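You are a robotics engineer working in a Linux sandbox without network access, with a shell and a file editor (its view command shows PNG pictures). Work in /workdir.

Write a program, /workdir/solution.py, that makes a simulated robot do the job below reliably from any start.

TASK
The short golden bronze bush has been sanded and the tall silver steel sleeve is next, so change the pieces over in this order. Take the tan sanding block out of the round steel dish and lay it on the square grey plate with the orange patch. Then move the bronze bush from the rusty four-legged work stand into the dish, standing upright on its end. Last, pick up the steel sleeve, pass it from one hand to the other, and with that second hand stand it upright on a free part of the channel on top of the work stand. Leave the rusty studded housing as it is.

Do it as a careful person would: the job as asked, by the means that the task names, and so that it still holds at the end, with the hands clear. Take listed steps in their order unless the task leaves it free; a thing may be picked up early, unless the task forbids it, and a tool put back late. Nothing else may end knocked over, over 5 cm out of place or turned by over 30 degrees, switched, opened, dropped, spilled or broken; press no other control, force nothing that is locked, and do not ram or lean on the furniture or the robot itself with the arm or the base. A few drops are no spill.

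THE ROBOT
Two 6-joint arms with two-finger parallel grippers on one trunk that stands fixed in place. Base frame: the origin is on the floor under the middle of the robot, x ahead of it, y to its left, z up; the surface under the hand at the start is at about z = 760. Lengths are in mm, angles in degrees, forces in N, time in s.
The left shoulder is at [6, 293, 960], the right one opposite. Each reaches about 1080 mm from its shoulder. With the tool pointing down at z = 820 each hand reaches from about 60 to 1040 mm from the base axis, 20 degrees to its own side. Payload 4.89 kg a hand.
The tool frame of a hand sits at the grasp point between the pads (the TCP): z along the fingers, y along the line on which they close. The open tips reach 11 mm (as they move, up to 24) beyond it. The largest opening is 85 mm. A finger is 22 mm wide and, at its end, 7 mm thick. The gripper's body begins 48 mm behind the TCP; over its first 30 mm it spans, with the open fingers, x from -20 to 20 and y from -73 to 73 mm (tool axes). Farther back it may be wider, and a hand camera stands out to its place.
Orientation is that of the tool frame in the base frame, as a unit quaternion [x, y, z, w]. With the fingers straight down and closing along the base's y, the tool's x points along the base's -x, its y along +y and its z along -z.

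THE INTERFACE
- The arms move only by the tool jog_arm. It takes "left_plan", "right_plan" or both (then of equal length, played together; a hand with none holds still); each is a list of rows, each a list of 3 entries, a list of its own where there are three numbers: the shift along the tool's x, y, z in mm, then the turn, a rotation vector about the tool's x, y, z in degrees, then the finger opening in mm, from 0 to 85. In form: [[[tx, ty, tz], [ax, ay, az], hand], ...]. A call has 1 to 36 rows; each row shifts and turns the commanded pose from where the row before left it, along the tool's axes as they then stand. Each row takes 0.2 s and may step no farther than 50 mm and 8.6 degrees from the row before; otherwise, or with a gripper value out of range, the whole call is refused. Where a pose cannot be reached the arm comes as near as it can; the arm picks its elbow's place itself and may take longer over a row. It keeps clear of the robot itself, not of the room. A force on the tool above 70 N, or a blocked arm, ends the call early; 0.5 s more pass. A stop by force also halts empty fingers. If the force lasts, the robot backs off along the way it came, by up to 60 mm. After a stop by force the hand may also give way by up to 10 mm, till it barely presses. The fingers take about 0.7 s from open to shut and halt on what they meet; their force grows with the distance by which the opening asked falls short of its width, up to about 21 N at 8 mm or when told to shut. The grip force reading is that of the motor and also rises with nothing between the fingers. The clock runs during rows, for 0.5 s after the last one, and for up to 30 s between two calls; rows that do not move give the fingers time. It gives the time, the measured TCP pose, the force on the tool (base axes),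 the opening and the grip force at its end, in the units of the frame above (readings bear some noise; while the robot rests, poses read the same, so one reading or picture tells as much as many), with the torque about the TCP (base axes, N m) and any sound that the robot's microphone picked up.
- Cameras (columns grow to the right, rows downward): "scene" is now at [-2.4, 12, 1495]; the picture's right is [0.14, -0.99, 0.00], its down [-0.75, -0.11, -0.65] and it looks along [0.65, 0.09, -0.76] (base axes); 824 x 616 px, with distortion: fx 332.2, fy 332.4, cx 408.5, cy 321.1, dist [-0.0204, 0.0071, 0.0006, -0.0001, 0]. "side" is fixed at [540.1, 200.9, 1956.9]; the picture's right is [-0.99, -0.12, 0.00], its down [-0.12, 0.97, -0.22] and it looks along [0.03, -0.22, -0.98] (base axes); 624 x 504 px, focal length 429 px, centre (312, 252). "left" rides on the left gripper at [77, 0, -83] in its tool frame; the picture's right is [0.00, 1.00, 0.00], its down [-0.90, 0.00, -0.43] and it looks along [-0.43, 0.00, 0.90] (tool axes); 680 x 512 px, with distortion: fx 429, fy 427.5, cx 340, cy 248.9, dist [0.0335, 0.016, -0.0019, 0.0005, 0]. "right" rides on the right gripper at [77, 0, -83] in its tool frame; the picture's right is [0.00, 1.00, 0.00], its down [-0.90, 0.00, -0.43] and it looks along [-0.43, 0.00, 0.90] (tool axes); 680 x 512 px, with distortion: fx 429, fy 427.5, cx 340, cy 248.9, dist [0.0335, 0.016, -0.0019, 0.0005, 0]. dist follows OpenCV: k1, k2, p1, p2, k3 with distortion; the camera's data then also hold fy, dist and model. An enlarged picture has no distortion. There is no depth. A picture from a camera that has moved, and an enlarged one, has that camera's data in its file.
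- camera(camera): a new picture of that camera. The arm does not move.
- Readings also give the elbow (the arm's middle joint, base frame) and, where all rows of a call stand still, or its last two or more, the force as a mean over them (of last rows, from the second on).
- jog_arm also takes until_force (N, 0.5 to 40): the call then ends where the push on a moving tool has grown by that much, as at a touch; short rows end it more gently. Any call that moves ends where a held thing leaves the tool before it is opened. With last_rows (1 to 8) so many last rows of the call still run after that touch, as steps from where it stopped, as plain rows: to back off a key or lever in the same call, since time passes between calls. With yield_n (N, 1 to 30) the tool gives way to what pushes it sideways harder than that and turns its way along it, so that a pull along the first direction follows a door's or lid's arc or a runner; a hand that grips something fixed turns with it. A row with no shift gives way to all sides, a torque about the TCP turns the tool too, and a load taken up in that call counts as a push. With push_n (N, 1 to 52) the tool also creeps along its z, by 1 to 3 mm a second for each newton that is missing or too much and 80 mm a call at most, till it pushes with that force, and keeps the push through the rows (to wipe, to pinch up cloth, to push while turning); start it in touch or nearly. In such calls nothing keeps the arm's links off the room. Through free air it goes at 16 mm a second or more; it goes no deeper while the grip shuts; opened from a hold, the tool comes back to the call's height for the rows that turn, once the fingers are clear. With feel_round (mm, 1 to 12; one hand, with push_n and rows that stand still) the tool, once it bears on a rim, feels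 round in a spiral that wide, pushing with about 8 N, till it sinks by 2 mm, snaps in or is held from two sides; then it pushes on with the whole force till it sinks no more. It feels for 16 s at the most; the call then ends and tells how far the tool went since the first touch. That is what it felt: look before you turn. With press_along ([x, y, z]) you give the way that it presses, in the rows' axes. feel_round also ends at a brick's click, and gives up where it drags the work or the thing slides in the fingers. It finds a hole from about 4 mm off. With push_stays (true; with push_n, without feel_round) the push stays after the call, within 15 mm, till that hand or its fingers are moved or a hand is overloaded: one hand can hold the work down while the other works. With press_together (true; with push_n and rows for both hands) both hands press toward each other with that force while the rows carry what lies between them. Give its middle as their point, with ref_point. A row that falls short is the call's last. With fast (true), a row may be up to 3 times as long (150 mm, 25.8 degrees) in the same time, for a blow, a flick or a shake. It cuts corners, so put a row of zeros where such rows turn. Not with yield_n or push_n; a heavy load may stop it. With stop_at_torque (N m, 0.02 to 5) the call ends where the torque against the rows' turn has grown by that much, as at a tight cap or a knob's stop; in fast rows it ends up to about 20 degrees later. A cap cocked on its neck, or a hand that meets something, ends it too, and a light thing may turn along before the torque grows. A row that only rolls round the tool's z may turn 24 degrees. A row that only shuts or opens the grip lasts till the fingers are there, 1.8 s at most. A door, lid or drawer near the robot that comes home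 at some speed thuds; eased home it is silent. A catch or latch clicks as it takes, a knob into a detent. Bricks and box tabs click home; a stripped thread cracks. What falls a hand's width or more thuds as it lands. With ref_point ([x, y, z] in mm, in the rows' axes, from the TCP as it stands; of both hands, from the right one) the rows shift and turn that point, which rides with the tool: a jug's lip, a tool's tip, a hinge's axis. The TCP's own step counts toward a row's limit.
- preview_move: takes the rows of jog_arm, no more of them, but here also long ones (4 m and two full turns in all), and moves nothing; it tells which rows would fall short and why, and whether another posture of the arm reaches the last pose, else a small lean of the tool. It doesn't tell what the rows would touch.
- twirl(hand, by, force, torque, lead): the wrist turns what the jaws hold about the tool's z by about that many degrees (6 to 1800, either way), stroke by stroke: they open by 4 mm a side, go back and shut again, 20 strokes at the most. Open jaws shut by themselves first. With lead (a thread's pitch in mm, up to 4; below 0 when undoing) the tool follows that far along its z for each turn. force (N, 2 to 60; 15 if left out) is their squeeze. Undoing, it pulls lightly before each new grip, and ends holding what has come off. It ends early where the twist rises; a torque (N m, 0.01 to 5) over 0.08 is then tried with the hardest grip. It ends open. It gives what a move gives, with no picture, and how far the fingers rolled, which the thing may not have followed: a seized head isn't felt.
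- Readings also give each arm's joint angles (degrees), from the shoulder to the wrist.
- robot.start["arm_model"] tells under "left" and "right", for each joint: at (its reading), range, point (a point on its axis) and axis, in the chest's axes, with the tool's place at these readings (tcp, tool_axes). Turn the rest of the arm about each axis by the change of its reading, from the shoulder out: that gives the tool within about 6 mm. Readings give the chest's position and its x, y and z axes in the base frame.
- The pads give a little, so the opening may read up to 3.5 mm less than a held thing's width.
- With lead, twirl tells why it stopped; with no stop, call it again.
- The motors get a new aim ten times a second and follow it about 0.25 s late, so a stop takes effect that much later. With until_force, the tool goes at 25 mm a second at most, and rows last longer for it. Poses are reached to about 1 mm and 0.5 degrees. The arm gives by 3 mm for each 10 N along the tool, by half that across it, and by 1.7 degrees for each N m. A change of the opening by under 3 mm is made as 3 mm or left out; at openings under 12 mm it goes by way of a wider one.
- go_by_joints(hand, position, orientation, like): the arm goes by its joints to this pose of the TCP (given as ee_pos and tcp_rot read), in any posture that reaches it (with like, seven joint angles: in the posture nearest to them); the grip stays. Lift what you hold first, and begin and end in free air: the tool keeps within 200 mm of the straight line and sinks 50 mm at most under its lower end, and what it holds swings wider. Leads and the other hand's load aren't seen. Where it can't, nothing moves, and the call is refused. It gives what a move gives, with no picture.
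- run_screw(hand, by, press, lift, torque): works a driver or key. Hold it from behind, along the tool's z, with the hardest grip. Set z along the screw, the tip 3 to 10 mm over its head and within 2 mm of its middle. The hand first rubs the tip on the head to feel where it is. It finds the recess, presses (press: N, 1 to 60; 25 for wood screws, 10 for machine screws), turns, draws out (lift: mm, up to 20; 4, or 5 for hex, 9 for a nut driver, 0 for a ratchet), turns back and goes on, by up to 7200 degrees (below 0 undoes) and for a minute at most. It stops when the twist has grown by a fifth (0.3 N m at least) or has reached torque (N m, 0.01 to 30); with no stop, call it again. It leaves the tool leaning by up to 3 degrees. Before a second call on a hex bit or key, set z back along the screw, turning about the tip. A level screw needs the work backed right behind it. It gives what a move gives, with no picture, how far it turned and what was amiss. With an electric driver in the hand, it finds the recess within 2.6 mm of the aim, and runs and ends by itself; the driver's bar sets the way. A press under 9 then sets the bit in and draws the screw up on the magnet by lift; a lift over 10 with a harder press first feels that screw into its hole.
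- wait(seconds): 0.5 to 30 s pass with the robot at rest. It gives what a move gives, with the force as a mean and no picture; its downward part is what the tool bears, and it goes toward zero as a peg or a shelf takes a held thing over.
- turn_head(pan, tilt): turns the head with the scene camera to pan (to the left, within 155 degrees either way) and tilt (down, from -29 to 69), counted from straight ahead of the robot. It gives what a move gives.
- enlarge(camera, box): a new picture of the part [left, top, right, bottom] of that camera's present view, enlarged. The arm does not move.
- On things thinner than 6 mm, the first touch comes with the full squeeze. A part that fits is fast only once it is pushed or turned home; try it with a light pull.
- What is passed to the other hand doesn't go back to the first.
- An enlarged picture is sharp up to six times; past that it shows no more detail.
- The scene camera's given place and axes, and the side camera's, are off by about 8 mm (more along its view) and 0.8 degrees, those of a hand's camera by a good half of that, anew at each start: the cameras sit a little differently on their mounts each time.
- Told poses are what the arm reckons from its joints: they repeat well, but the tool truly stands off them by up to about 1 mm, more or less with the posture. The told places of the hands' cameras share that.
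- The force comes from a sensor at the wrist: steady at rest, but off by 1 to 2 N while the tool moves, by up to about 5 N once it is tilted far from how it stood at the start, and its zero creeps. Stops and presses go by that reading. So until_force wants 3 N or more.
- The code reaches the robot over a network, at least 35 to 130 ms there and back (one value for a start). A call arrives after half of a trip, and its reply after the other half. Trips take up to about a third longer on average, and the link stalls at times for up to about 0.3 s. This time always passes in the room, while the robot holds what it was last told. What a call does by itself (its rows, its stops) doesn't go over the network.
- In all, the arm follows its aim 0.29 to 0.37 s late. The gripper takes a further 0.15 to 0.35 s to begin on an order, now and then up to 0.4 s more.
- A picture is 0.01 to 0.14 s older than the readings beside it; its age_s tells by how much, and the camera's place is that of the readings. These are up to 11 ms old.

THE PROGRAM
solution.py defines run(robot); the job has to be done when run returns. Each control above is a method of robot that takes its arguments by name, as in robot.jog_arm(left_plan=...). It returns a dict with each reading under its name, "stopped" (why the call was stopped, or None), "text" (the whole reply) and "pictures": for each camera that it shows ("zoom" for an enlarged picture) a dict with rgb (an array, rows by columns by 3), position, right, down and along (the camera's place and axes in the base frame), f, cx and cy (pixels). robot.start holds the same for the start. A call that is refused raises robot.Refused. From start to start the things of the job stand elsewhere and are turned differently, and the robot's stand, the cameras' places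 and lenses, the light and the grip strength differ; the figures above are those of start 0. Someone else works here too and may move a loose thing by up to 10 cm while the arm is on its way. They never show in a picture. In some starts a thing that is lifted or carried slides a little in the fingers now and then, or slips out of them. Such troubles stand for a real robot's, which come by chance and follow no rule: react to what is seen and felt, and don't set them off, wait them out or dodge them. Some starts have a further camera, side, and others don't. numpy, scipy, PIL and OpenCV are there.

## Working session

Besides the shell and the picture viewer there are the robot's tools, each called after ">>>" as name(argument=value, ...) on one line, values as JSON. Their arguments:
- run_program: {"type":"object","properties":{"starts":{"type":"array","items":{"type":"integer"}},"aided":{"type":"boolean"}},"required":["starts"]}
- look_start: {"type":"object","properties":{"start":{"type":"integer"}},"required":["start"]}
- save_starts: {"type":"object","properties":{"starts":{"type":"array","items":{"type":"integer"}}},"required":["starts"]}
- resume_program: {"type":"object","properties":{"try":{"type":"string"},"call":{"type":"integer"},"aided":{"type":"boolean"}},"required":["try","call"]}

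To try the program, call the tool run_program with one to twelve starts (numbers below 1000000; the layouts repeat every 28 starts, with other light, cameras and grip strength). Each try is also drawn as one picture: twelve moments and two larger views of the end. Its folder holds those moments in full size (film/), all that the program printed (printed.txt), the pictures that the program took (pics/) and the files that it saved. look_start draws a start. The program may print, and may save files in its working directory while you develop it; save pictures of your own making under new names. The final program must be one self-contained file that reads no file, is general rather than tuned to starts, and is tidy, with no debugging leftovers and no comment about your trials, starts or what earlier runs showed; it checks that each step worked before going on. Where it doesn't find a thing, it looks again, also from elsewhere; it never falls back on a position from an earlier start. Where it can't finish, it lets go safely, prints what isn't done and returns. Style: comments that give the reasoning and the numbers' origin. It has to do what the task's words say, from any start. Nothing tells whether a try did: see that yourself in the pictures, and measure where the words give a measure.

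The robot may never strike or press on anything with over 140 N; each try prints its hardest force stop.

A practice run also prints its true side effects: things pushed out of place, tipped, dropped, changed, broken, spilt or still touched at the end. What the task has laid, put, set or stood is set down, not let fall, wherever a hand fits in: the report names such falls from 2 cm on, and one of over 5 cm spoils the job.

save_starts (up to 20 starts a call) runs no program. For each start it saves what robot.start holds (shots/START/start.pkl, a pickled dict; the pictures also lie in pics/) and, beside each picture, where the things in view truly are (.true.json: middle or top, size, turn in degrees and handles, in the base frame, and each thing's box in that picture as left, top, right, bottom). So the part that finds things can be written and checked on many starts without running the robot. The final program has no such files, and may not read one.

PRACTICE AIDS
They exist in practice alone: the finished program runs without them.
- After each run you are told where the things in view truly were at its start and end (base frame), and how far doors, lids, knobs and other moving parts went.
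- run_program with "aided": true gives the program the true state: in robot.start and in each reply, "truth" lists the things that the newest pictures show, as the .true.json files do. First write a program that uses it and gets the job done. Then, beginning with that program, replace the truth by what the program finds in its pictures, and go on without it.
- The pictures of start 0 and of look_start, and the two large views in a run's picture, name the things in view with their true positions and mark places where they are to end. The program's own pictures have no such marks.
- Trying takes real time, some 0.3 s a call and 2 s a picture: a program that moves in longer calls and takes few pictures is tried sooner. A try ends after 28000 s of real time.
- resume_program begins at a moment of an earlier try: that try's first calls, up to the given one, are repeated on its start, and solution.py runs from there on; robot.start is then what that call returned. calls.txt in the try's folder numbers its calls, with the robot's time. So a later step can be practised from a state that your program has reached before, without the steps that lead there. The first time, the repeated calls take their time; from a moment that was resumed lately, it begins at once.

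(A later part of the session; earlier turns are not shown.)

```bash
cd /workdir && ls && wc -l src/*.py solution.py && cat build.sh mkinj.sh && cat src/a_head.py src/b_view.py
```

```text
aid1_body.py
ba.py
build.sh
dbg.py
ed.py
ev.sh
ex_head.py
geo.py
inj.py
inj_now.py
kin.py
lg.sh
mkinj.sh
mm.py
mont.py
mounts.pkl
o.png
pics
plan0.py
runs
rv.py
shots
solution.py
src
src_v1
start0
t1.py
t_cal.py
t_col.py
t_common.py
t_find.py
t_st.py
t_stand.py
t_stand2.py
tab.py
x25.npy
    59 src/a_head.py
   172 src/b_view.py
   207 src/c_shapes.py
   162 src/d_arm.py
   252 src/e_room.py
   506 src/f_job.py
  1414 solution.py
  2772 total
#!/bin/sh
cd /workdir; cat src/*.py > solution.py
[ "$1" = final ] || cat dbg.py $1 >> solution.py
python -m pyflakes solution.py 2>/dev/null; python -c "import ast;ast.parse(open('solution.py').read())"
#!/bin/sh
cd /workdir; sed "s/__PLAN__/$1/" inj.py > inj_now.py; ./build.sh inj_now.py
"""Changes the work pieces over: sanding block to the plate, bush to the dish, sleeve to the stand.

The program first surveys the bench. That calibrates the cameras against each other, maps the
clutter, and finds the things of the job by fitting their outlines to the pictures. Each grip and
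each route is then chosen for its clearance in that model. A thing is watched until the fingers
close on it, carried low, set down by touch and looked at again. Whatever has been moved, has
slipped or doesn't rest as it should is searched for and fetched anew.

Lengths are in mm, angles in degrees, forces in N. A pose of a hand is (x, y, z, heading, tilt):
the fingers lean by `tilt` from straight down toward `heading` and close along a level line.
"""
import copy
import itertools
from collections import namedtuple

import cv2
import numpy as np
from scipy import ndimage
from scipy.optimize import least_squares, minimize
from scipy.spatial.distance import cdist
from scipy.spatial.transform import Rotation

EAST, NORTH, UP = np.eye(3)
BENCH = 760.0                        # the height of the bench top, from the robot's data
AREA = (280.0, -760.0, 1160.0, 680.0)  # x and y from, x and y to: all that the hands can reach
WIDEST = 85.0                        # the grippers' largest opening
UPRIGHT = 6                          # a smaller lean is within the error of a fit; none can rest so
SURE = 0.36                          # true outlines score 0.4 to 0.8, chance ones under 0.3
FAIR = 0.27                          # enough for a thing that is just where it was expected


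class Setback(Exception):
    """A try went wrong in a way that a new look and another try can mend."""


class Stuck(Exception):
    """The job can't be finished."""


def unit(v):
    return v / np.maximum(np.linalg.norm(v, axis=-1, keepdims=True), 1e-9)


def wrapped(angle):
    return (angle + 180) % 360 - 180


def bearing(v):
    return np.degrees(np.arctan2(v[..., 1], v[..., 0]))


def turned(yaw, pitch=0.0, roll=0.0):
    return Rotation.from_euler("ZYX", [yaw, pitch, roll], degrees=True).as_matrix()


def square(reach, step):
    """Level shifts on a grid, up to `reach` either way."""
    ticks = np.arange(step / 2 - reach, reach, step)
    return np.array([(x, y, 0.0) for x in ticks for y in ticks])


# ---------------------------------------------------------------------------------- pictures

class View:
    """An undistorted picture, and its camera's place as corrected by the mount's error."""

    def __init__(self, picture, mount):
        self.matrix = np.array([[picture["f"], 0, picture["cx"] - 0.5],
                                [0, picture.get("fy", picture["f"]), picture["cy"] - 0.5],
                                [0, 0, 1.0]])
        rgb = np.ascontiguousarray(picture["rgb"], np.uint8)
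        free = np.ones(rgb.shape[:2], np.uint8)
        if picture.get("dist") is not None:
            rgb, free = (cv2.undistort(image, self.matrix, np.array(picture["dist"], float))
                         for image in (rgb, free))
        self.told = (np.array(picture["position"], float),
                     np.array([picture[key] for key in ("right", "down", "along")], float).T)
        self.correct(mount)
        self.free = cv2.erode(free, np.ones((5, 5), np.uint8), borderValue=0)
        # In logarithms, contrast and hue don't depend on the exposure; 12 quiets the dark grain.
        self.log = np.log(rgb.astype(np.float32) + 12)
        self.edge_maps = {}

    def correct(self, mount):
        """`mount` is the camera's shift and turn from its told place, in its own axes."""
        position, axes = self.told
        self.position = position + axes @ mount[:3]
        self.axes = axes @ Rotation.from_rotvec(mount[3:], degrees=True).as_matrix()

    def without(self, balls):
        """A copy in which the pixels of these balls (x, y, z, radius) count as unseen."""
        view = copy.copy(self)
        view.free, view.edge_maps = self.free.copy(), {}
        for ball in balls:
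            (u, v), depth = self.project(ball[:3])
            if depth > ball[3] + 10 and max(abs(u), abs(v)) < 5000:
                cv2.circle(view.free, (int(u), int(v)), int(1.15 * self.matrix[0, 0] * ball[3] / depth + 5), 0, -1)
        return view

    def project(self, points):
        q = (points - self.position) @ (self.axes @ self.matrix.T)
        return q[..., :2] / np.maximum(q[..., 2:], 1.0), q[..., 2]

    def on_bench(self, pixels):
        rays = np.c_[pixels, np.ones(len(pixels))] @ np.linalg.inv(self.matrix).T @ self.axes.T
        return self.position + rays * ((BENCH - self.position[2]) / rays[:, 2:])

    def flatten(self, image, z, cell):
        """The image as it falls on the level z over AREA: columns along x, rows along y."""
        corner = np.array([AREA[0], AREA[1], z]) - self.position
        warp = self.matrix @ self.axes.T @ np.c_[cell * EAST, cell * NORTH, corner]
        size = int((AREA[2] - AREA[0]) / cell), int((AREA[3] - AREA[1]) / cell)
        return cv2.warpPerspective(image, warp, size, flags=cv2.INTER_LINEAR | cv2.WARP_INVERSE_MAP)

    def texture(self):
        """The fine pattern at even contrast, which the arms' soft shadows leave unchanged."""
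        grey = self.log.mean(axis=2)
        band = cv2.GaussianBlur(grey, (0, 0), 1.1) - cv2.GaussianBlur(grey, (0, 0), 4.5)
        return band / np.sqrt(cv2.GaussianBlur(band * band, (0, 0), 4.5) + 0.004 ** 2) * self.free

    def edges(self, level):
        """For the picture halved `level` times: edge direction (2), visibility and warmth.

        The direction is that of the doubled angle, so that dark-to-light and light-to-dark count
        alike and plain grain cancels out. Its length is about 1 on the crest of any clear edge.
        Warmth is log(red / blue).
        """
        if level not in self.edge_maps:
            image, free = self.log, self.free.astype(np.float32)
            for _ in range(level):
                image, free = cv2.pyrDown(image), cv2.pyrDown(free)
            image = cv2.GaussianBlur(image, (0, 0), 0.7)
            gx, gy = (cv2.Sobel(image, -1, k, 1 - k, scale=1 / 8) for k in (1, 0))
            xx, xy, yy = ((a * b).mean(axis=2) for a, b in ((gx, gx), (gx, gy), (gy, gy)))
            scale = free / (cv2.dilate(xx + yy, np.ones((3, 3))) + 0.025 ** 2)
            doubled = cv2.GaussianBlur(np.dstack([(xx - yy) * scale, 2 * xy * scale]), (0, 0), 0.8)
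            self.edge_maps[level] = np.dstack([1.4 * doubled, free, image[..., 0] - image[..., 2]])
        return self.edge_maps[level]

    def evidence(self, thing, shifts, grain):
        """For each shift of the thing, the shares of its outline that lie on edges and that are in
        sight, and of its skin that have the right hue and are in sight. `grain` is the tolerance."""
        eye = thing.local(self.position)
        outline, skin = thing.shape.outline(eye), thing.shape.skin(eye)
        n = len(outline)
        points = thing.placed(np.vstack([outline[:, :3], skin[:, :3]]))
        pixels, depth = self.project(points + shifts[:, None])
        pixels[depth < 30] = -99
        middle = np.array(self.free.shape[::-1]) / 2
        if not (np.abs(pixels - middle) < middle).all(axis=2).any():
            return np.zeros((4, len(shifts)))
        along = self.project(thing.placed(outline[:, :3] + outline[:, 3:]))[0] - self.project(points[:n])[0]
        length = np.minimum(np.linalg.norm(along, axis=1), 60)
        normal = 2 * np.arctan2(along[:, 0], -along[:, 1])
        # An edge's crest is about 2.8 px wide at any level.
        level = int(np.clip(np.ceil(np.log2(grain * self.matrix[0, 0] / np.linalg.norm(eye) / 2.8)), 0, 3))
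        a, b, seen, warmth = cv2.split(
            cv2.remap(self.edges(level), (pixels / 2 ** level).astype(np.float32), None, cv2.INTER_LINEAR))
        on_edge = a[:, :n] @ (length * np.cos(normal)) + b[:, :n] @ (length * np.sin(normal))
        in_sight = seen[:, :n] @ length
        whole = np.maximum(in_sight, min(length.sum(), 500) + 1e-6)  # from near by, 500 px are plenty
        off_hue = np.maximum(skin[:, 3] - warmth[:, n:], warmth[:, n:] - skin[:, 4])
        return np.array([on_edge / whole, in_sight / whole,
                         (np.clip(1 - off_hue / 0.1, 0, 1) * seen[:, n:]).mean(axis=1),
                         seen[:, n:].mean(axis=1)])


def bench_matches(views):
    """Pixels of the same patches of bench, for each pair of views."""
    cell, half, reach = 1.5, 16, 22  # patches of 48 mm; uncalibrated views disagree by under 33 mm
    maps = [(v.flatten(v.texture(), BENCH, cell), v.flatten(v.free, BENCH, cell)) for v in views]
    edge, matches = half + reach, []
    for i, j in itertools.combinations(range(len(views)), 2):
        if np.linalg.norm(views[i].told[0] - views[j].told[0]) < 20:
            continue
        both = cv2.erode(maps[i][1] & maps[j][1], np.ones((2 * half + 9,) * 2, np.uint8))
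        pairs = []
        for r, c in edge + 2 * half * np.argwhere(both[edge:-edge:2 * half, edge:-edge:2 * half]):
            s = cv2.matchTemplate(maps[j][0][r - edge:r + edge, c - edge:c + edge],
                                  maps[i][0][r - half:r + half, c - half:c + half], cv2.TM_CCOEFF_NORMED)
            _, best, _, (u, v) = cv2.minMaxLoc(s)
            if best > 0.5 and 0 < min(u, v) and max(u, v) < 2 * reach:
                shift = [k - reach + (a - b) / (2 * (a + b - 2 * best) - 1e-9)  # a parabola's top
                         for k, a, b in ((u, s[v, u - 1], s[v, u + 1]), (v, s[v - 1, u], s[v + 1, u]))]
                pairs.append([(c, r), np.add((c, r), shift)])
        if pairs:
            spots = np.insert(np.array(pairs) * cell + AREA[:2], 2, BENCH, axis=2)
            matches.append((i, j, views[i].project(spots[:, 0])[0], views[j].project(spots[:, 1])[0]))
    return matches


def calibrate(views, cameras):
    """Finds the mount errors with which all views agree on the bench, and corrects the views.

    Returns the errors by camera, and how many patches then agree within a millimetre.
    """
    names = sorted(set(cameras))
    # The robot's data give 8 mm and 0.8 degrees for the head, a good half of that for a hand.
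    spread = np.concatenate([np.repeat([8, 0.8], 3) * (1 if name == "scene" else 0.55) for name in names])
    x = np.zeros(len(spread))

    def misfit(x):
        for view, name in zip(views, cameras):
            view.correct(x.reshape(-1, 6)[names.index(name)])
        gaps = [(views[i].on_bench(a) - views[j].on_bench(b))[:, :2].ravel() for i, j, a, b in matches]
        return np.concatenate([x / spread] + gaps)

    for scales in ((6.0, 2.0), (1.0, 0.5)):  # ever less heed to patches that lie above the bench
        matches = bench_matches(views)
        for scale in scales:
            x = least_squares(misfit, x, loss="cauchy", f_scale=scale, x_scale=spread).x
        gaps = misfit(x)[len(x):].reshape(-1, 2)
    return dict(zip(names, x.reshape(-1, 6))), int((np.linalg.norm(gaps, axis=1) < 1).sum())


def height_map(views, cell):
    """The height over the bench at which the views' textures agree best; NaN where they never do."""
    window = (7, 7)
    textures = [np.dstack([view.texture(), view.free.astype(np.float32)]) for view in views]
    best, heights = 0.3, np.nan  # a correlation must beat chance by 0.3
    for height in np.arange(0, 200, 4.0):
        total = power = count = 0
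        for view, texture in zip(views, textures):
            flat, seen = cv2.split(view.flatten(texture, BENCH + height, cell))
            total, power, count = total + flat, power + flat * flat, count + seen
        count, power = cv2.erode(count, np.ones(window)), cv2.blur(power, window)
        agree = (cv2.blur(total * total, window) - power) / np.maximum((count - 1) * (power + 0.05 * count), 1e-3)
        chance = 0.55 / np.sqrt(np.maximum(count * (count - 1) / 2, 1))
        agree = np.where(count > 1.9, agree - chance, 0)
        heights, best = np.where(agree > best, height, heights), np.maximum(best, agree)
    return heights
```

```bash
cd /workdir && cat src/c_shapes.py src/d_arm.py
```

```text
# ------------------------------------------------------------------------------------ things
# An outline is a list of points with the step to the next one. A skin is a list of points with
# the range of warmth to be seen there. A solid is a function that gives the distance from it.

def line(a, b, n):
    a, b = np.array(a, float), np.array(b, float)
    return np.c_[a + np.outer((np.arange(n) + 0.5) / n, b - a), np.tile((b - a) / n, (n, 1))]


def arc(radius, z, n, middle=0.0, half=np.pi, centre=(0, 0)):
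    angle = middle + half * ((2 * np.arange(n) + 1) / n - 1)
    c, s, step = np.cos(angle), np.sin(angle), 2 * half * radius / n
    return np.c_[centre[0] + radius * c, centre[1] + radius * s, np.full(n, z), -step * s, step * c, np.zeros(n)]


def rectangle(x, y, z, corner=0):
    return np.vstack([line((s * x, corner - y, z), (s * x, y - corner, z), 10) for s in (-1, 1)]
                     + [line((corner - x, s * y, z), (x - corner, s * y, z), 10) for s in (-1, 1)])


def painted(points, warmth):
    return np.c_[points[:, :3], np.tile(warmth, (len(points), 1))]


def box(*ranges):
    middle, half = np.mean(ranges, axis=1), np.ptp(ranges, axis=1) / 2

    def distance(points):
        out = np.abs(points - middle) - half
        return np.linalg.norm(np.maximum(out, 0), axis=1) + np.minimum(out.max(axis=1), 0)
    return distance


def ring(radii, heights):
    section = box(radii, heights)
    return lambda points: section(np.c_[np.hypot(points[:, 0], points[:, 1]), points[:, 2]])


class Shape:
    """A thing's looks and bulk. `bound` is a radius round it, `balls` fill one that is carried."""

    def __init__(self, name, bound, solids, edges=None, hues=None, balls=None):
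        self.name, self.bound, self.solids = name, bound, solids
        self.edges, self.hues, self.balls = edges, hues, balls

    def outline(self, eye):
        return self.edges

    def skin(self, eye):
        return self.hues


class Tube(Shape):
    """A tube round the z axis; its outline depends on where it is seen from."""

    def __init__(self, name, radius, bore, length, side_hue, rim_hue):
        self.radius, self.bore, self.end = radius, bore, length / 2
        self.side_hue, self.rim_hue = side_hue, rim_hue
        balls = [(*p[:3], 9) for z in np.linspace(9 - self.end, self.end - 9, int(length / 25) + 1)
                 for p in arc(radius - 9, z, 6)]
        super().__init__(name, np.hypot(radius, self.end), [ring((bore, radius), (-self.end, self.end))],
                         balls=np.array(balls))

    def outline(self, eye):
        near, facing = np.copysign(self.end, eye[2]), np.arctan2(eye[1], eye[0])
        half = np.arccos(self.radius / max(np.hypot(eye[0], eye[1]), self.radius))
        parts = [arc(self.radius, -near, 8, facing, half)]
        if abs(eye[2]) > self.end:
            parts += [arc(self.radius, near, 20), arc(self.bore, near, 16)]
        else:
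            parts += [arc(self.radius, near, 12, facing, half)]
        for angle in (facing - half, facing + half):
            flank = self.radius * np.cos(angle), self.radius * np.sin(angle)
            parts.append(line((*flank, -near), (*flank, near), int(self.end / 5) + 3))
        return np.vstack(parts)

    def skin(self, eye):
        near, facing = np.copysign(self.end, eye[2]), np.arctan2(eye[1], eye[0])
        parts = [painted(arc(self.radius, k * near, 3, facing, 1.2), self.side_hue) for k in (-0.6, 0, 0.6)]
        if abs(eye[2]) > self.end + 0.3 * np.hypot(eye[0], eye[1]):
            parts.append(painted(arc((self.radius + self.bore) / 2, near, 8), self.rim_hue))
        return np.vstack(parts)


# The sizes and hues are measured on the parts themselves. The bench's warmth is 0.3 to 0.45.
BRONZE, RUST, STEEL, CORK = (0.7, 1.7), (0.5, 1.7), (-0.2, 0.36), (0.35, 0.8)
BUSH = Tube("bronze bush", 24.5, 20, 50, side_hue=BRONZE, rim_hue=(0.45, 1.6))
SLEEVE = Tube("steel sleeve", 20, 10, 170, side_hue=(-0.2, 0.55), rim_hue=STEEL)  # mirrors the bench
BLOCK = Shape("sanding block", 65, [box((-55, 55), (-31, 31), (-15, 15))],
              edges=rectangle(54.5, 30.5, 14, 4), hues=painted(rectangle(42, 20, 15)[::3], CORK),
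              balls=np.array(list(itertools.product(np.linspace(-45, 45, 6), (-21, 0, 21), (-5, 5), [10]))))
# The plate, the dish and the stand have their origin in the middle of the face that bears things.
PLATE = Shape("grey plate", 97, [box((-68, 68), (-68, 68), (-14, 0))],
              edges=np.vstack([rectangle(68, 68, 0, 12)]
                              + [arc(4, 0, 8, centre=hole) for hole in itertools.product((-55.5, 55.5), repeat=2)]),
              hues=np.vstack([painted(arc(60, 0, 12), (-0.2, 0.24)), painted(arc(15, 0, 6), RUST)]))
DISH = Shape("steel dish", 83, [ring((-66, 66), (-14, 0)), ring((63, 71), (-8, 14)), ring((69, 77), (12, 29))],
             edges=arc(75, 28, 48), hues=painted(arc(62, 16, 16), STEEL))
# The stand's x runs across the channel, from its low wall to its high one.
STAND = Shape("work stand", 300,
              [box((-56, -45), (-128, 128), (-5, 44)), box((-55, 55), (-128, 128), (-5, 0)),
               box((51, 60), (-128, 128), (-5, 28)), box((56, 68), (-128, 128), (25, 61)),
               box((-119, 152), (-145, 138), (-33, -5))]
              + [box(x, y, (-205, -5)) for x in ((-119, -88), (121, 152)) for y in ((-145, -113), (107, 138))],
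              edges=np.vstack([line((-116, -140, -6), (-117, 137, -6), 16), line((-116, -100, -32), (-117, 100, -32), 12),
                               line((-89, -110, -5), (-89, 110, -5), 14), line((-118, 137, -7), (152, 139, -6), 16),
                               line((-118, -144, -4), (-50, -144, -4), 5), line((-49, -126, 43), (-49, 127, 43), 16),
                               line((-55, -126, -5), (-56, 127, -5), 16), line((63, 20, 60), (64, 128, 60), 8),
                               line((-55, 127, -5), (-49, 127, 43), 4), line((-55, -128, -5), (-47, -126, 43), 4),
                               line((53, 128, 0), (62, 128, 58), 4), line((-118, 134, -35), (-115, 134, -205), 10),
                               line((-118, 107, -35), (-116, 107, -205), 10),
                               line((-114, -141, -35), (-114, -141, -205), 10)]),
              hues=painted(np.vstack([line((-52, -110, 20), (-52, 110, 20), 8),
                                      line((-103, -120, -5), (-103, 120, -5), 8)]), RUST))
# The housing has its origin in its top flange; the second solid covers the studs.
HOUSING = Shape("studded housing", 80, [ring((-55, 55), (-54, 1)), ring((-44, 44), (0, 22))],
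                edges=np.vstack([arc(52, 0, 40)] + [arc(52, z, 20, np.pi, 1.4) for z in (-9, -44)]),
                hues=painted(arc(45, 0, 12), (0.3, 1.7)))
PLATE_TOP, DISH_FLOOR, CHANNEL_FLOOR = BENCH + 14, BENCH + 14, BENCH + 205
# The housing is wider than the channel and lies aslant on one wall, its top off the middle.
HOUSING_TOP, HOUSING_OFF, HOUSING_LEAN = 72, 16, 24
CHANNEL_END = 127


class Thing:
    """A shape in a place, with the score that the pictures gave it there."""

    def __init__(self, shape, centre, axes, score=0.0):
        self.shape, self.centre, self.axes, self.score = shape, np.array(centre, float), axes, score

    def local(self, points):
        return (points - self.centre) @ self.axes

    def placed(self, points):
        return self.centre + points @ self.axes.T

    def shifted(self, shift, score=0.0):
        return Thing(self.shape, self.centre + shift, self.axes, score)

    def lean(self):
        """The angle from upright, whichever end is up."""
        return np.degrees(np.arccos(min(1.0, abs(self.axes[2, 2]))))

    def balls(self):
        return np.c_[self.placed(self.shape.balls[:, :3]), self.shape.balls[:, 3]]

    def foot(self):
        """The height of a carried shape's lowest point."""
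        rise = np.abs(self.axes[2])
        if isinstance(self.shape, Tube):
            return self.centre[2] - self.shape.end * rise[2] - self.shape.radius * np.hypot(*rise[:2])
        return self.centre[2] - rise @ (self.shape.balls[-1, :3] + self.shape.balls[-1, 3])

    def resting(self, spot):
        """The thing as it is turned, with its foot on that spot."""
        return self.shifted(spot - (*self.centre[:2], self.foot()))

    def distance(self, points):
        """From each point to the thing; beyond 120 mm a lower bound will do."""
        local = self.local(points)
        result = np.sqrt(np.einsum("ij,ij->i", local, local)) - self.shape.bound
        near = result < 120
        result[near] = np.min([solid(local[near]) for solid in self.shape.solids], axis=0)
        return result

    def in_sight(self, views):
        return sum(view.evidence(self, np.zeros((1, 3)), 3.0)[1, 0] for view in views)

    def scores(self, views, grain, shifts=np.zeros((1, 3)), doubt=0.05):
        """The share of the outline on edges, lessened by wrong hues and where little is in sight."""
        on_edge, outline, on_hue, skin = np.sum([view.evidence(self, shifts, grain) for view in views], axis=0)
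        return on_edge / np.maximum(outline + doubt, 0.5) * (0.25 + 0.75 * (on_hue + 0.05) / (skin + 0.05))


def search(views, seeds, shifts, grain, keep=1):
    """The best distinct places among all shifts of all seeds."""
    hits = []
    for seed in seeds:
        scores = seed.scores(views, grain, shifts, doubt=0.4)
        hits.append(seed.shifted(shifts[scores.argmax()], scores.max()))
    kept = []
    for hit in sorted(hits, key=lambda hit: -hit.score):
        if len(kept) < keep and all(np.linalg.norm(hit.centre - other.centre) > 15
                                    or np.abs(hit.axes - other.axes).max() > 0.4 for other in kept):
            kept.append(hit)
    return kept


def fit(views, thing, slides=(EAST, NORTH), spins=(), grains=(3.0, 1.0)):
    """Refines a place, by shifts along `slides` and turns about `spins`, from coarse to fine."""
    slides, spins = np.reshape(slides, (-1, 3)), np.reshape(spins, (-1, 3))

    def moved(x):
        turn = Rotation.from_rotvec(x[len(slides):] @ spins / thing.shape.bound)  # x is mm at its edge
        return Thing(thing.shape, thing.centre + x[:len(slides)] @ slides, turn.as_matrix() @ thing.axes)

    x = np.zeros(len(slides) + len(spins))
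    corners = np.vstack([np.eye(len(x)), np.full(len(x), -1 / len(x))])
    for grain in grains:
        x = minimize(lambda x: -moved(x).scores(views, grain)[0], x, method="Nelder-Mead",
                     options=dict(initial_simplex=x + 0.7 * grain * corners, xatol=grain / 8, fatol=1,
                                  maxfev=50 * len(x))).x
    best = moved(x)
    best.score = best.scores(views, 2.0)[0]
    return best


# -------------------------------------------------------------------------------------- arms

CAMERA_AT, CAMERA_AIM = np.array([77.0, 0, -83]), np.array([-0.43, 0, 0.90])  # in the tool's axes


def tool_axes(poses):
    heading, tilt = np.radians(poses[..., 3]), np.radians(poses[..., 4])
    z = np.stack([np.sin(tilt) * np.cos(heading), np.sin(tilt) * np.sin(heading), -np.cos(tilt)], -1)
    y = np.stack([-np.sin(heading), np.cos(heading), 0 * heading], -1)
    return np.stack([np.cross(y, z), y, z], -1)


def pose_of(position, axes):
    heading = bearing(axes[:, 1]) - 90
    return np.r_[position, heading, np.degrees(np.arctan2(axes[:, 2] @ turned(heading)[:, 0], -axes[2, 2]))]


def poses_at(point, inside, headings, tilts):
    """Poses of all headings and tilts that have the point at `inside` in the tool's axes."""
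    poses = np.array([(*point, heading, tilt) for heading in headings for tilt in tilts], float)
    poses[:, :3] -= tool_axes(poses) @ inside
    return poses


def backed(poses, distance):
    return np.concatenate([poses[..., :3] - distance * tool_axes(poses)[..., 2], poses[..., 3:]], -1)


def raised(poses, height):
    return poses + (0, 0, height, 0, 0)


def gripper_balls(opening, closed):
    """Balls that fill the gripper, with the fingers as long as they get at the opening `closed`."""
    h = opening / 2
    tip = np.sqrt(57.15 ** 2 - (closed / 2 - 4.7) ** 2) - 31.9  # they swing on 57 mm links: 11 to 25 mm
    balls = [(0, 0, -68, 20), (0, 0, -105, 38), (0, 0, -135, 40), (0, 0, -165, 42), (0, 0, -200, 44),
             (77, 0, -90, 26), (48, 0, -112, 16)]  # the body and the camera
    for side in (-1, 1):
        balls += [(x, side * (h + 3.5), tip - back, 4) for x in (-7, 0, 7) for back in (4, 12, 21, 31)]
        balls += [(0, side * (h + 8), tip - back, 8) for back in (20, 32)]
        balls += [(0, side * y, z, 13) for y, z in ((h + 11, tip - 44), (h + 20, tip - 54),
                                                    (h / 2 + 40, tip / 2 - 70), (60, -87))]
        balls += [(x, side * y, z, 10) for x in (-10, 10) for y, z in ((h / 2 + 12, -58), (12, -60), (35, -80))]
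    return np.array(balls, float)


class Arm:
    """One arm: its model, its moves and what it holds (`load`, a Thing in the tool's axes)."""

    def __init__(self, robot, readings, name):
        self.robot, self.readings, self.name = robot, readings, name
        self.side = 1 if name == "left" else -1
        self.base = np.array([60.0, 420 * self.side, 960])  # as the links below: from arm_model
        self.opening, self.load, self.load_width = WIDEST, None, 0.0

    def frame(self):
        return (np.array(self.readings[self.name + "_ee_pos"], float),
                Rotation.from_quat(self.readings[self.name + "_tcp_rot"]).as_matrix())

    def pose(self):
        return self.unwound(pose_of(*self.frame()))

    def width(self):
        return float(np.clip(self.readings[self.name + "_gripper_width"], 0, WIDEST))

    def emptied(self):
        """Whether the fingers, which keep squeezing, have gone on past the load's width."""
        return bool(self.load) and self.width() < self.load_width - 3

    def held(self):
        position, axes = self.frame()
        return Thing(self.load.shape, position + axes @ self.load.centre, axes @ self.load.axes)

    def hold(self, thing):
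        position, axes = self.frame()
        self.load = Thing(thing.shape, (thing.centre - position) @ axes, axes.T @ thing.axes)

    def joints(self, poses):
        """The arm's bearing, its joints from the wrist to the shoulder, and the slack: about how
        many mm the tool is from the end of the reach, a joint's stop or a locked wrist."""
        axes = tool_axes(poses)
        wrist = poses[..., :3] - 242 * axes[..., 2]
        out = wrist - self.base
        angle = np.radians(bearing(out)) + self.side * np.arcsin(
            133.3 / np.maximum(np.hypot(out[..., 0], out[..., 1]), 134))
        across = np.stack([-np.sin(angle), np.cos(angle), 0 * angle], -1)
        link = unit(np.cross(axes[..., 2], across))
        knuckle = wrist - 99.7 * link
        end = knuckle + 133.3 * self.side * across
        span = np.linalg.norm(end - self.base, axis=-1, keepdims=True)
        way = (end - self.base) / span
        forward = np.clip((span ** 2 + 425 ** 2 - 392.2 ** 2) / (2 * span), -425, 425)
        elbow = self.base + forward * way + np.sqrt(425 ** 2 - forward ** 2) * np.cross(way, across)
        sideways = np.degrees(np.arcsin(np.clip((axes[..., 2] * across).sum(-1), -1, 1)))
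        roll = np.degrees(np.arccos(np.clip(-(link * axes[..., 0]).sum(-1), -1, 1)))
        slack = np.min([805 - span[..., 0], span[..., 0] - 250, 3 * (70 - np.abs(sideways)),
                        3 * (168 - roll), wrist[..., 0] - 170], axis=0)
        inward = -138 * self.side * across
        return np.degrees(angle), (wrist, knuckle, end, elbow, elbow + inward, self.base + inward), slack

    def unwound(self, pose):
        """The heading counted so that turning to it doesn't pass the wrist's stop."""
        ahead = self.joints(pose)[0]
        return np.r_[pose[:3], ahead + wrapped(pose[3] - ahead), pose[4]]

    def balls(self, poses, own, whole=False):
        """The balls `own` (in the tool's axes) and those of the wrist and forearm, at each pose."""
        joints = self.joints(poses)[1]
        links = [(0, 2, 50), (1, 3, 50), (2, 8 if whole else 4, 45)] + [(3, 3, 62), (4, 8, 58)] * whole
        limb = [(joints[k] + (joints[k + 1] - joints[k]) * i / n, r) for k, n, r in links for i in range(n)]
        centres = np.concatenate([poses[..., None, :3] + own[:, :3] @ np.swapaxes(tool_axes(poses), -1, -2),
                                  np.stack([centre for centre, _ in limb], -2)], -2)
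        radii = np.broadcast_to(np.r_[own[:, 3], [r for _, r in limb]], centres.shape[:-1])
        return np.concatenate([centres, radii[..., None]], -1)

    def body(self):
        return self.balls(self.pose(), gripper_balls(self.width(), self.width()), whole=True)

    def jog(self, rows, **options):
        """Plays rows. Returns whether a touch ended them; a lost load is a Setback."""
        for first in range(0, len(rows), 36):
            reply = self.robot.jog_arm(**{self.name + "_plan": rows[first:first + 36]}, **options)
            self.readings.update(reply)
            why = reply["stopped"] or ""
            if "left the tool" in why or self.emptied():
                raise Setback("what was held has slipped out of the fingers")
            if why:
                return True
        return False

    def follow(self, poses, **options):
        """Goes through the poses, a row each. Returns whether a touch ended the move."""
        position, axes = self.frame()
        rows = []
        for pose in poses:
            shift, turn = pose[:3] - position, Rotation.from_matrix(axes.T @ tool_axes(pose))
            parts = int(max(np.linalg.norm(shift) / 48, np.degrees(turn.magnitude()) / 8.3)) + 1
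            part = Rotation.from_rotvec(turn.as_rotvec() / parts)
            for _ in range(parts):
                rows.append([(shift / parts @ axes).tolist(), part.as_rotvec(degrees=True).tolist(), self.opening])
                axes = axes @ part.as_matrix()
            position = pose[:3]
        if self.jog(rows, **options):
            return True
        reached, turned_to = self.frame()
        if np.linalg.norm(reached - position) > 8 or np.abs(turned_to - axes).max() > 0.08:
            raise Setback(f"the {self.name} hand fell short of its aim")
        return False

    def go(self, pose, step, **options):
        """A straight move in rows of `step` mm; a degree counts as 4 mm, as it does at the wrist."""
        start = self.pose()
        way = self.unwound(pose) - start
        rows = int(max(np.linalg.norm(way[:3]), 4 * np.abs(way[3:]).max()) / step) + 1
        return self.follow(start + np.outer(np.arange(1, rows + 1) / rows, way), **options)

    def fingers(self, opening):
        self.opening = float(opening)
        self.jog([[[0, 0, 0], [0, 0, 0], self.opening]] * 2)
```

```bash
cd /workdir && cat src/e_room.py
```

```text
# ---------------------------------------------------------------------------------- planning

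BARRED = 1e4       # the cost of what can't be done
RUN_UP = 110       # a hand comes to a thing, and leaves it, along its fingers by this much
ALL_WAYS, BOTH_WAYS = np.arange(-180, 180, 10), np.array([0, 180])

# `load` is the thing in the tool's axes once the hand has risen by `hoist`; `width` is what the
# fingers close on.
Grip = namedtuple("Grip", "cost arm pose opening width load hoist")
# Where a thing is to go: what bears it (None for the bench), how high its foot comes in, and
# whether it is to stand (lean 0) or to lie (90).
Place = namedtuple("Place", "support spot hover lean", defaults=[0])


def crowding(gaps):
    """The cost of the gaps to the obstacles (last axis). The model is good to about 2 mm, so the
    cost is steep under 10 mm, with a long tail that keeps the hands off things where they can be."""
    gaps = np.maximum(gaps, -5)
    return (100 * np.exp(-gaps / 5) + 4 * np.exp(-gaps / 30)).sum(-1) + BARRED * (gaps.min(-1) < 1)


def strain(arm, poses):
    """The cost of an awkward posture, and of a forearm that swings out past the surveyed bench."""
    _, joints, slack = arm.joints(poses)
    return (30 * np.exp(-np.maximum(slack, 0) / 25) + BARRED * (slack < 0)
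            + 0.15 * np.maximum(np.abs(joints[2][..., 1]) - 480, 0))


def tilt_for(load, lean=0):
    """The tilt at which the hand holds its load at that lean; None for a tube held by its ends."""
    x, y, z = load.axes[:, 2]
    return None if abs(y) > 0.7 else wrapped(2 * (np.degrees(np.arctan2(x, z)) + lean)) / 2


def holds(thing, height):
    """The ways to take a thing: a point of it, that point in the tool's axes, the hand's headings,
    the width to close on, and a surcharge. A standing tube is taken `height` above its middle."""
    shape, axis = thing.shape, thing.axes[:, 2] * np.copysign(1, thing.axes[2, 2])
    if shape is BLOCK:  # across its width, with the tips 6 or 13 mm short of its underside
        along = thing.axes[:, 0]
        return [(thing.centre + off * along, (0, 0, depth), bearing(along) + BOTH_WAYS, 62, 0.6 * abs(off) + surcharge)
                for off in (0, -18, 18, -36, 36) for depth, surcharge in ((10, 0), (17, 25))]
    width, along = 2 * shape.radius, bearing(axis) + BOTH_WAYS
    if thing.lean() < UPRIGHT:
        ways = [(thing.centre + height * axis, (0, 0, 8), ALL_WAYS, width, 0)]
        if shape is BUSH:  # by its wall, a finger in the bore, where there is no room round it
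            ways += [(thing.centre + (shape.end - 8) * axis, (0, side * (shape.radius + shape.bore) / 2, 16),
                      ALL_WAYS, shape.radius - shape.bore, 25) for side in (-1, 1)]
        return ways
    ways = [(thing.centre, (0, 0, 11), along, width, 0)]  # held by its middle, it doesn't swing
    if shape is SLEEVE:  # held near an end, it swings between the pads until it hangs
        ways += [(thing.centre + off * axis, (0, 0, 11), along, width, 60 - 0.5 * abs(off))
                 for off in (58, 40, -58, -40)[:4 if thing.lean() > 80 else 2]]
    else:
        ways += [(thing.centre + off * axis, (0, 0, 13), along, width, 20) for off in (-12, 12)]
        if thing.lean() > 70:  # by its ends, only to bring it into the open
            ways += [(thing.centre + 6 * UP, (0, 0, 8), along + 90, 2 * shape.end, 0)]
    return ways


def as_held(thing, point, pose):
    """How a thing taken at that point will sit in the hand, and how far the hand must rise first."""
    axes, centre, axis, hoist = tool_axes(pose), thing.centre, thing.axes[:, 2], 0
    if thing.shape is SLEEVE and thing.lean() >= UPRIGHT and (point != centre).any():
        centre, axis = point - np.linalg.norm(point - centre) * UP, UP
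        hoist = thing.centre[2] + 10 - (centre[2] - SLEEVE.end)  # clear of whatever it lay on
    x, y, z = axis @ axes
    squared = turned(0, 0, 90) if abs(y) > 0.7 else turned(0, np.degrees(np.arctan2(x, z)))  # by the pads
    return Thing(thing.shape, (centre - pose[:3]) @ axes, squared), hoist


class Room:
    """What is known of the bench, and the choice of grips and routes in it."""

    CELL = 5.0

    def __init__(self, arms):
        self.arms, self.things, self.failed = arms, {}, []
        self.clutter = self.bare = None

    def map_clutter(self, views):
        """Maps the distance from all else that is on the bench, and from its edges."""
        heights = height_map(views, self.CELL / 2)[::2, ::2].T
        cells = np.argwhere(np.ones(heights.shape)) * self.CELL + AREA[:2]
        known = np.any([thing.distance(np.insert(cells, 2, thing.centre[2] - 10, axis=1)) < 30
                        for thing in self.things.values()], axis=0).reshape(heights.shape)
        tops = ndimage.grey_opening(np.where(known, 0, np.nan_to_num(heights)), 3)  # drops stray matches
        tops = ndimage.grey_closing(tops, 5)  # fills in what has no texture
        filled = (np.arange(0, 300, self.CELL) <= tops[..., None]) & (tops[..., None] > 10)
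        filled[0, 0, 0] = True  # a distance needs something to count from
        self.clutter = ndimage.distance_transform_edt(~filled, sampling=self.CELL).astype(np.float32)
        bench = ndimage.binary_fill_holes(ndimage.binary_closing((heights <= 10) | known, iterations=3))
        self.bare = ndimage.distance_transform_edt(bench & (tops <= 10), sampling=self.CELL)

    def lookup(self, grid, points):
        cells = np.rint((points - (*AREA[:2], BENCH))[..., :grid.ndim] / self.CELL).astype(int)
        return grid[tuple(np.moveaxis(np.clip(cells, 0, np.array(grid.shape) - 1), -1, 0))]

    def gaps(self, balls, arm=None, without=()):
        """The gap between each set of balls and each obstacle: the bench first, then the clutter,
        the things but those `without`, and the arm other than `arm`."""
        points, radii = balls[..., :3].reshape(-1, 3), balls[..., 3]
        distances = [points[:, 2] - BENCH + 4]  # heights are surer than the rest
        if self.clutter is not None:
            distances.append(self.lookup(self.clutter, points))
        distances += [thing.distance(points) for shape, thing in self.things.items() if shape not in without]
        for other in self.arms:
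            if arm and other is not arm:
                body = other.body()
                near = ((points > body[:, :3].min(0) - 150) & (points < body[:, :3].max(0) + 150)).all(1)
                distances.append(np.full(len(points), 150.0))
                distances[-1][near] = (cdist(points[near], body[:, :3]) - body[:, 3]).min(1)
        return np.stack([(d.reshape(radii.shape) - radii).min(-1) for d in distances], -1)

    def cost(self, arm, poses, own, lift=0, without=(), alone=False):
        """The cost of coming to each pose along the fingers and, with `lift`, from above."""
        ways = [backed(poses, k * RUN_UP) for k in (0, 0.1, 0.25, 0.5, 1)]
        ways += [raised(poses, k * lift) for k in (0.3, 1) if lift]
        cost = strain(arm, np.array(ways)).max(0)
        able = cost < BARRED
        if able.any():
            gaps = self.gaps(arm.balls(np.array(ways)[:, able], own), None if alone else arm, without)
            cost[able] += crowding(gaps.min(0))
        for pose in self.failed:  # what has failed once is tried another way, if there is one
            cost += 60 * np.exp(-((wrapped(poses - pose) / (30, 30, 30, 15, 15)) ** 2).sum(-1))
        return cost

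    def grips(self, arm, thing, height, tilt):
        """All grips of a thing, the best first. `tilt` is the hand's best once the thing is upright."""
        grips = []
        for point, inside, headings, width, surcharge in holds(thing, height):
            poses = poses_at(point, np.array(inside, float), headings, range(-75, 76, 5))
            for opening in {min(width + room, WIDEST) for room in ((17,) if width < 10 else (14, 26, 45))}:
                costs = self.cost(arm, poses, gripper_balls(opening, width), lift=40)
                for pose, cost in zip(poses[costs < BARRED], costs[costs < BARRED]):
                    load, hoist = as_held(thing, point, pose)
                    final = tilt_for(load)
                    cost += surcharge + 0.3 * abs((pose[4] if final is None else final) - tilt)
                    cost += 0.03 * abs(arm.unwound(pose)[3] - arm.joints(pose)[0])
                    grips.append(Grip(cost, arm, pose, opening, width, load, hoist))
        return sorted(grips, key=lambda grip: grip.cost)

    def poses_for(self, grip, place, headings):
        """Poses that put the load's foot on the place's spot."""
        tilt = tilt_for(grip.load, place.lean)
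        tilt = grip.pose[4] if tilt is None else tilt
        axes = tool_axes(np.r_[place.spot, 0, tilt]) @ grip.load.axes
        return poses_at(Thing(grip.load.shape, place.spot, axes).resting(place.spot).centre,
                        grip.load.centre, headings, [tilt])

    def setting(self, grip, place, headings=ALL_WAYS):
        """The cost and the pose of the best way to set a load down there and let it go."""
        poses = self.poses_for(grip, place, headings)
        costs = self.cost(grip.arm, poses, gripper_balls(grip.opening, grip.width), lift=place.hover,
                          without=[grip.load.shape], alone=True)
        costs += 0.03 * np.abs([grip.arm.unwound(pose)[3] - grip.arm.unwound(grip.pose)[3] for pose in poses])
        costs += BARRED * (tilt_for(grip.load) is None and not place.lean)
        return costs.min(), poses[costs.argmin()]

    def open_spots(self, shape):
        """Spots on the bench within the reach of both hands, and the risk of each: what falls
        there may roll to an edge or against another thing."""
        spots = square(300, 40) * (0.6, 1.1, 0) + (590, 60, BENCH)
        room = np.min([self.lookup(self.bare, spots)]
                      + [thing.distance(spots + 10 * UP) for other, thing in self.things.items()
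                         if other is not shape], axis=0)
        spots, room = spots[room > 45], room[room > 45]
        return spots, 100 * np.exp(-room / 60)

    def spare_place(self, thing):
        spots, risks = self.open_spots(thing.shape)
        if not len(spots):
            raise Stuck("no part of the bench is free")
        return Place(None, spots[np.argmin(risks + 0.05 * np.linalg.norm(spots - thing.centre, axis=1))], 25)

    def meeting(self, grip, taker, tilt, drop, goal):
        """The giver's pose for the best hand-over on the way to the goal. The taker
        comes at `tilt` from 150 degrees round, `drop` lower: that leaves 15 mm between the hands."""
        spots, costs = self.open_spots(SLEEVE)
        costs = costs + 0.06 * (np.linalg.norm(spots - grip.pose[:3], axis=1) + np.linalg.norm(spots - goal, axis=1))
        best = BARRED, None
        for k in np.argsort(costs)[:40]:
            gives = self.poses_for(grip, Place(None, spots[k] + 45 * UP, 0), range(-180, 180, 15))
            takes = np.vstack([poses_at(pose[:3] - drop * UP, np.zeros(3), [pose[3] + 150 * grip.arm.side], [tilt])
                               for pose in gives])
            total = costs[k] + sum(self.cost(arm, poses, gripper_balls(WIDEST, grip.width), without=[SLEEVE], alone=True)
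                                   for arm, poses in ((grip.arm, gives), (taker, takes)))
            total += 0.1 * np.abs(wrapped(gives[:, 3] + 75 * grip.arm.side))  # each from its own side
            if total.min() < best[0]:
                best = total.min(), gives[total.argmin()]
        if best[1] is None:
            raise Stuck("there is no room for the hands to meet")
        return best[1]

    def route(self, arm, start, goal, own, load=None, cruise=0.0):
        """Poses, a row apart, from start to goal, slower where there is less room.

        An empty hand goes high, over anything that may have been moved. A load goes with its foot
        at `cruise` wherever it can, so that it has little way to fall, and round things rather
        than over them. Each of five bends in plan gets its best profile in height.
        """
        start, goal = arm.unwound(start), arm.unwound(goal)
        without = [load.shape] if load else []
        levels = np.arange(BENCH + 10, 1320, 12.0)
        levels = np.unique(np.r_[levels[np.abs(levels[:, None] - (start[2], goal[2])).min(1) > 3], start[2], goal[2]])
        low, high = np.minimum(*np.indices((len(levels),) * 2)), np.maximum(*np.indices((len(levels),) * 2))
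        way = goal - start
        share = np.r_[0, np.linspace(0, 1, int(max(np.linalg.norm(way[:2]), 3 * np.abs(way[3:]).max()) / 22) + 4), 1]
        best = np.inf, None
        for bend in (0, -70, 70, -150, 150):
            track = start + np.outer(share, way)
            track[:, :3] += np.outer(bend * np.sin(np.pi * share), turned(bearing(way))[:, 1])
            grid = np.repeat(track[:, None], len(levels), axis=1)
            grid[..., 2] = levels
            gap = self.gaps(arm.balls(grid, own), arm, without).min(-1)
            price = 1 + 300 * (gap < -4) + 300 * (arm.joints(grid)[2] < -6)
            if load:
                foot = grid[..., 2] + (tool_axes(track)[:, 2] @ load.balls()[:, :3].T - load.balls()[:, 3]).min(1)[:, None]
                price = price + (np.maximum(30 - gap, 0) / 5) ** 2 + np.maximum((foot - cruise) / 40, (cruise - foot) / 4)
                price += np.maximum(80 - self.lookup(self.bare, track[:, :3]), 0)[:, None] / 25
            else:
                price = price + (np.maximum(60 - gap, 0) / 12) ** 2 + np.maximum(1020 - levels, 0) / 50
            total, origins = np.where(levels == start[2], 0, np.inf), []
            for k in range(1, len(track)):
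                summed = np.r_[0, np.cumsum(price[k - 1] + price[k]) / 2]
                stride = np.hypot(np.linalg.norm((track[k] - track[k - 1]) * (1, 1, 0, 2, 2)), levels[high] - levels[low])
                through = total[:, None] + stride * (summed[high + 1] - summed[low]) / (high + 1 - low)
                origins.append(through.argmin(0))
                total = through.min(0)
            chosen = [int(np.argmax(levels == goal[2]))]
            if total[chosen[0]] < best[0]:
                for origin in origins[::-1]:
                    chosen.insert(0, origin[chosen[0]])
                best = total[chosen[-1]], grid[np.arange(len(track)), chosen]
            if bend == 0 and not load and (gap[np.arange(len(track)), chosen] > 40).all():
                break  # nothing is in the way
        return self.paced(arm, best[1], own, without, 28 if load else 45)

    def paced(self, arm, corners, own, without, longest):
        """Cuts a path into rows. The arm lags and so rounds corners by about a third of a row;
        therefore no row is longer than the gap where it is."""
        marks = np.r_[0, np.cumsum(np.linalg.norm(np.diff(corners, axis=0) * (1, 1, 1, 5, 5), axis=1) + 1e-6)]
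        fine = np.linspace(0, marks[-1], int(marks[-1] / 4) + 2)
        path = np.column_stack([np.interp(fine, marks, column) for column in corners.T])
        gap = self.gaps(arm.balls(path, own), arm, without).min(-1)
        if gap.min() < min(gap[0], gap[-1], 0) - 4:
            raise Setback(f"there is no clear way for the {arm.name} hand")
        rows = np.cumsum((fine[1] - fine[0]) / np.clip(ndimage.minimum_filter1d(gap, 5), 5, longest))
        ticks = np.linspace(rows[0], rows[-1], int(rows[-1] - rows[0]) + 2)[1:]
        return np.column_stack([np.interp(ticks, rows, column) for column in path.T])
```

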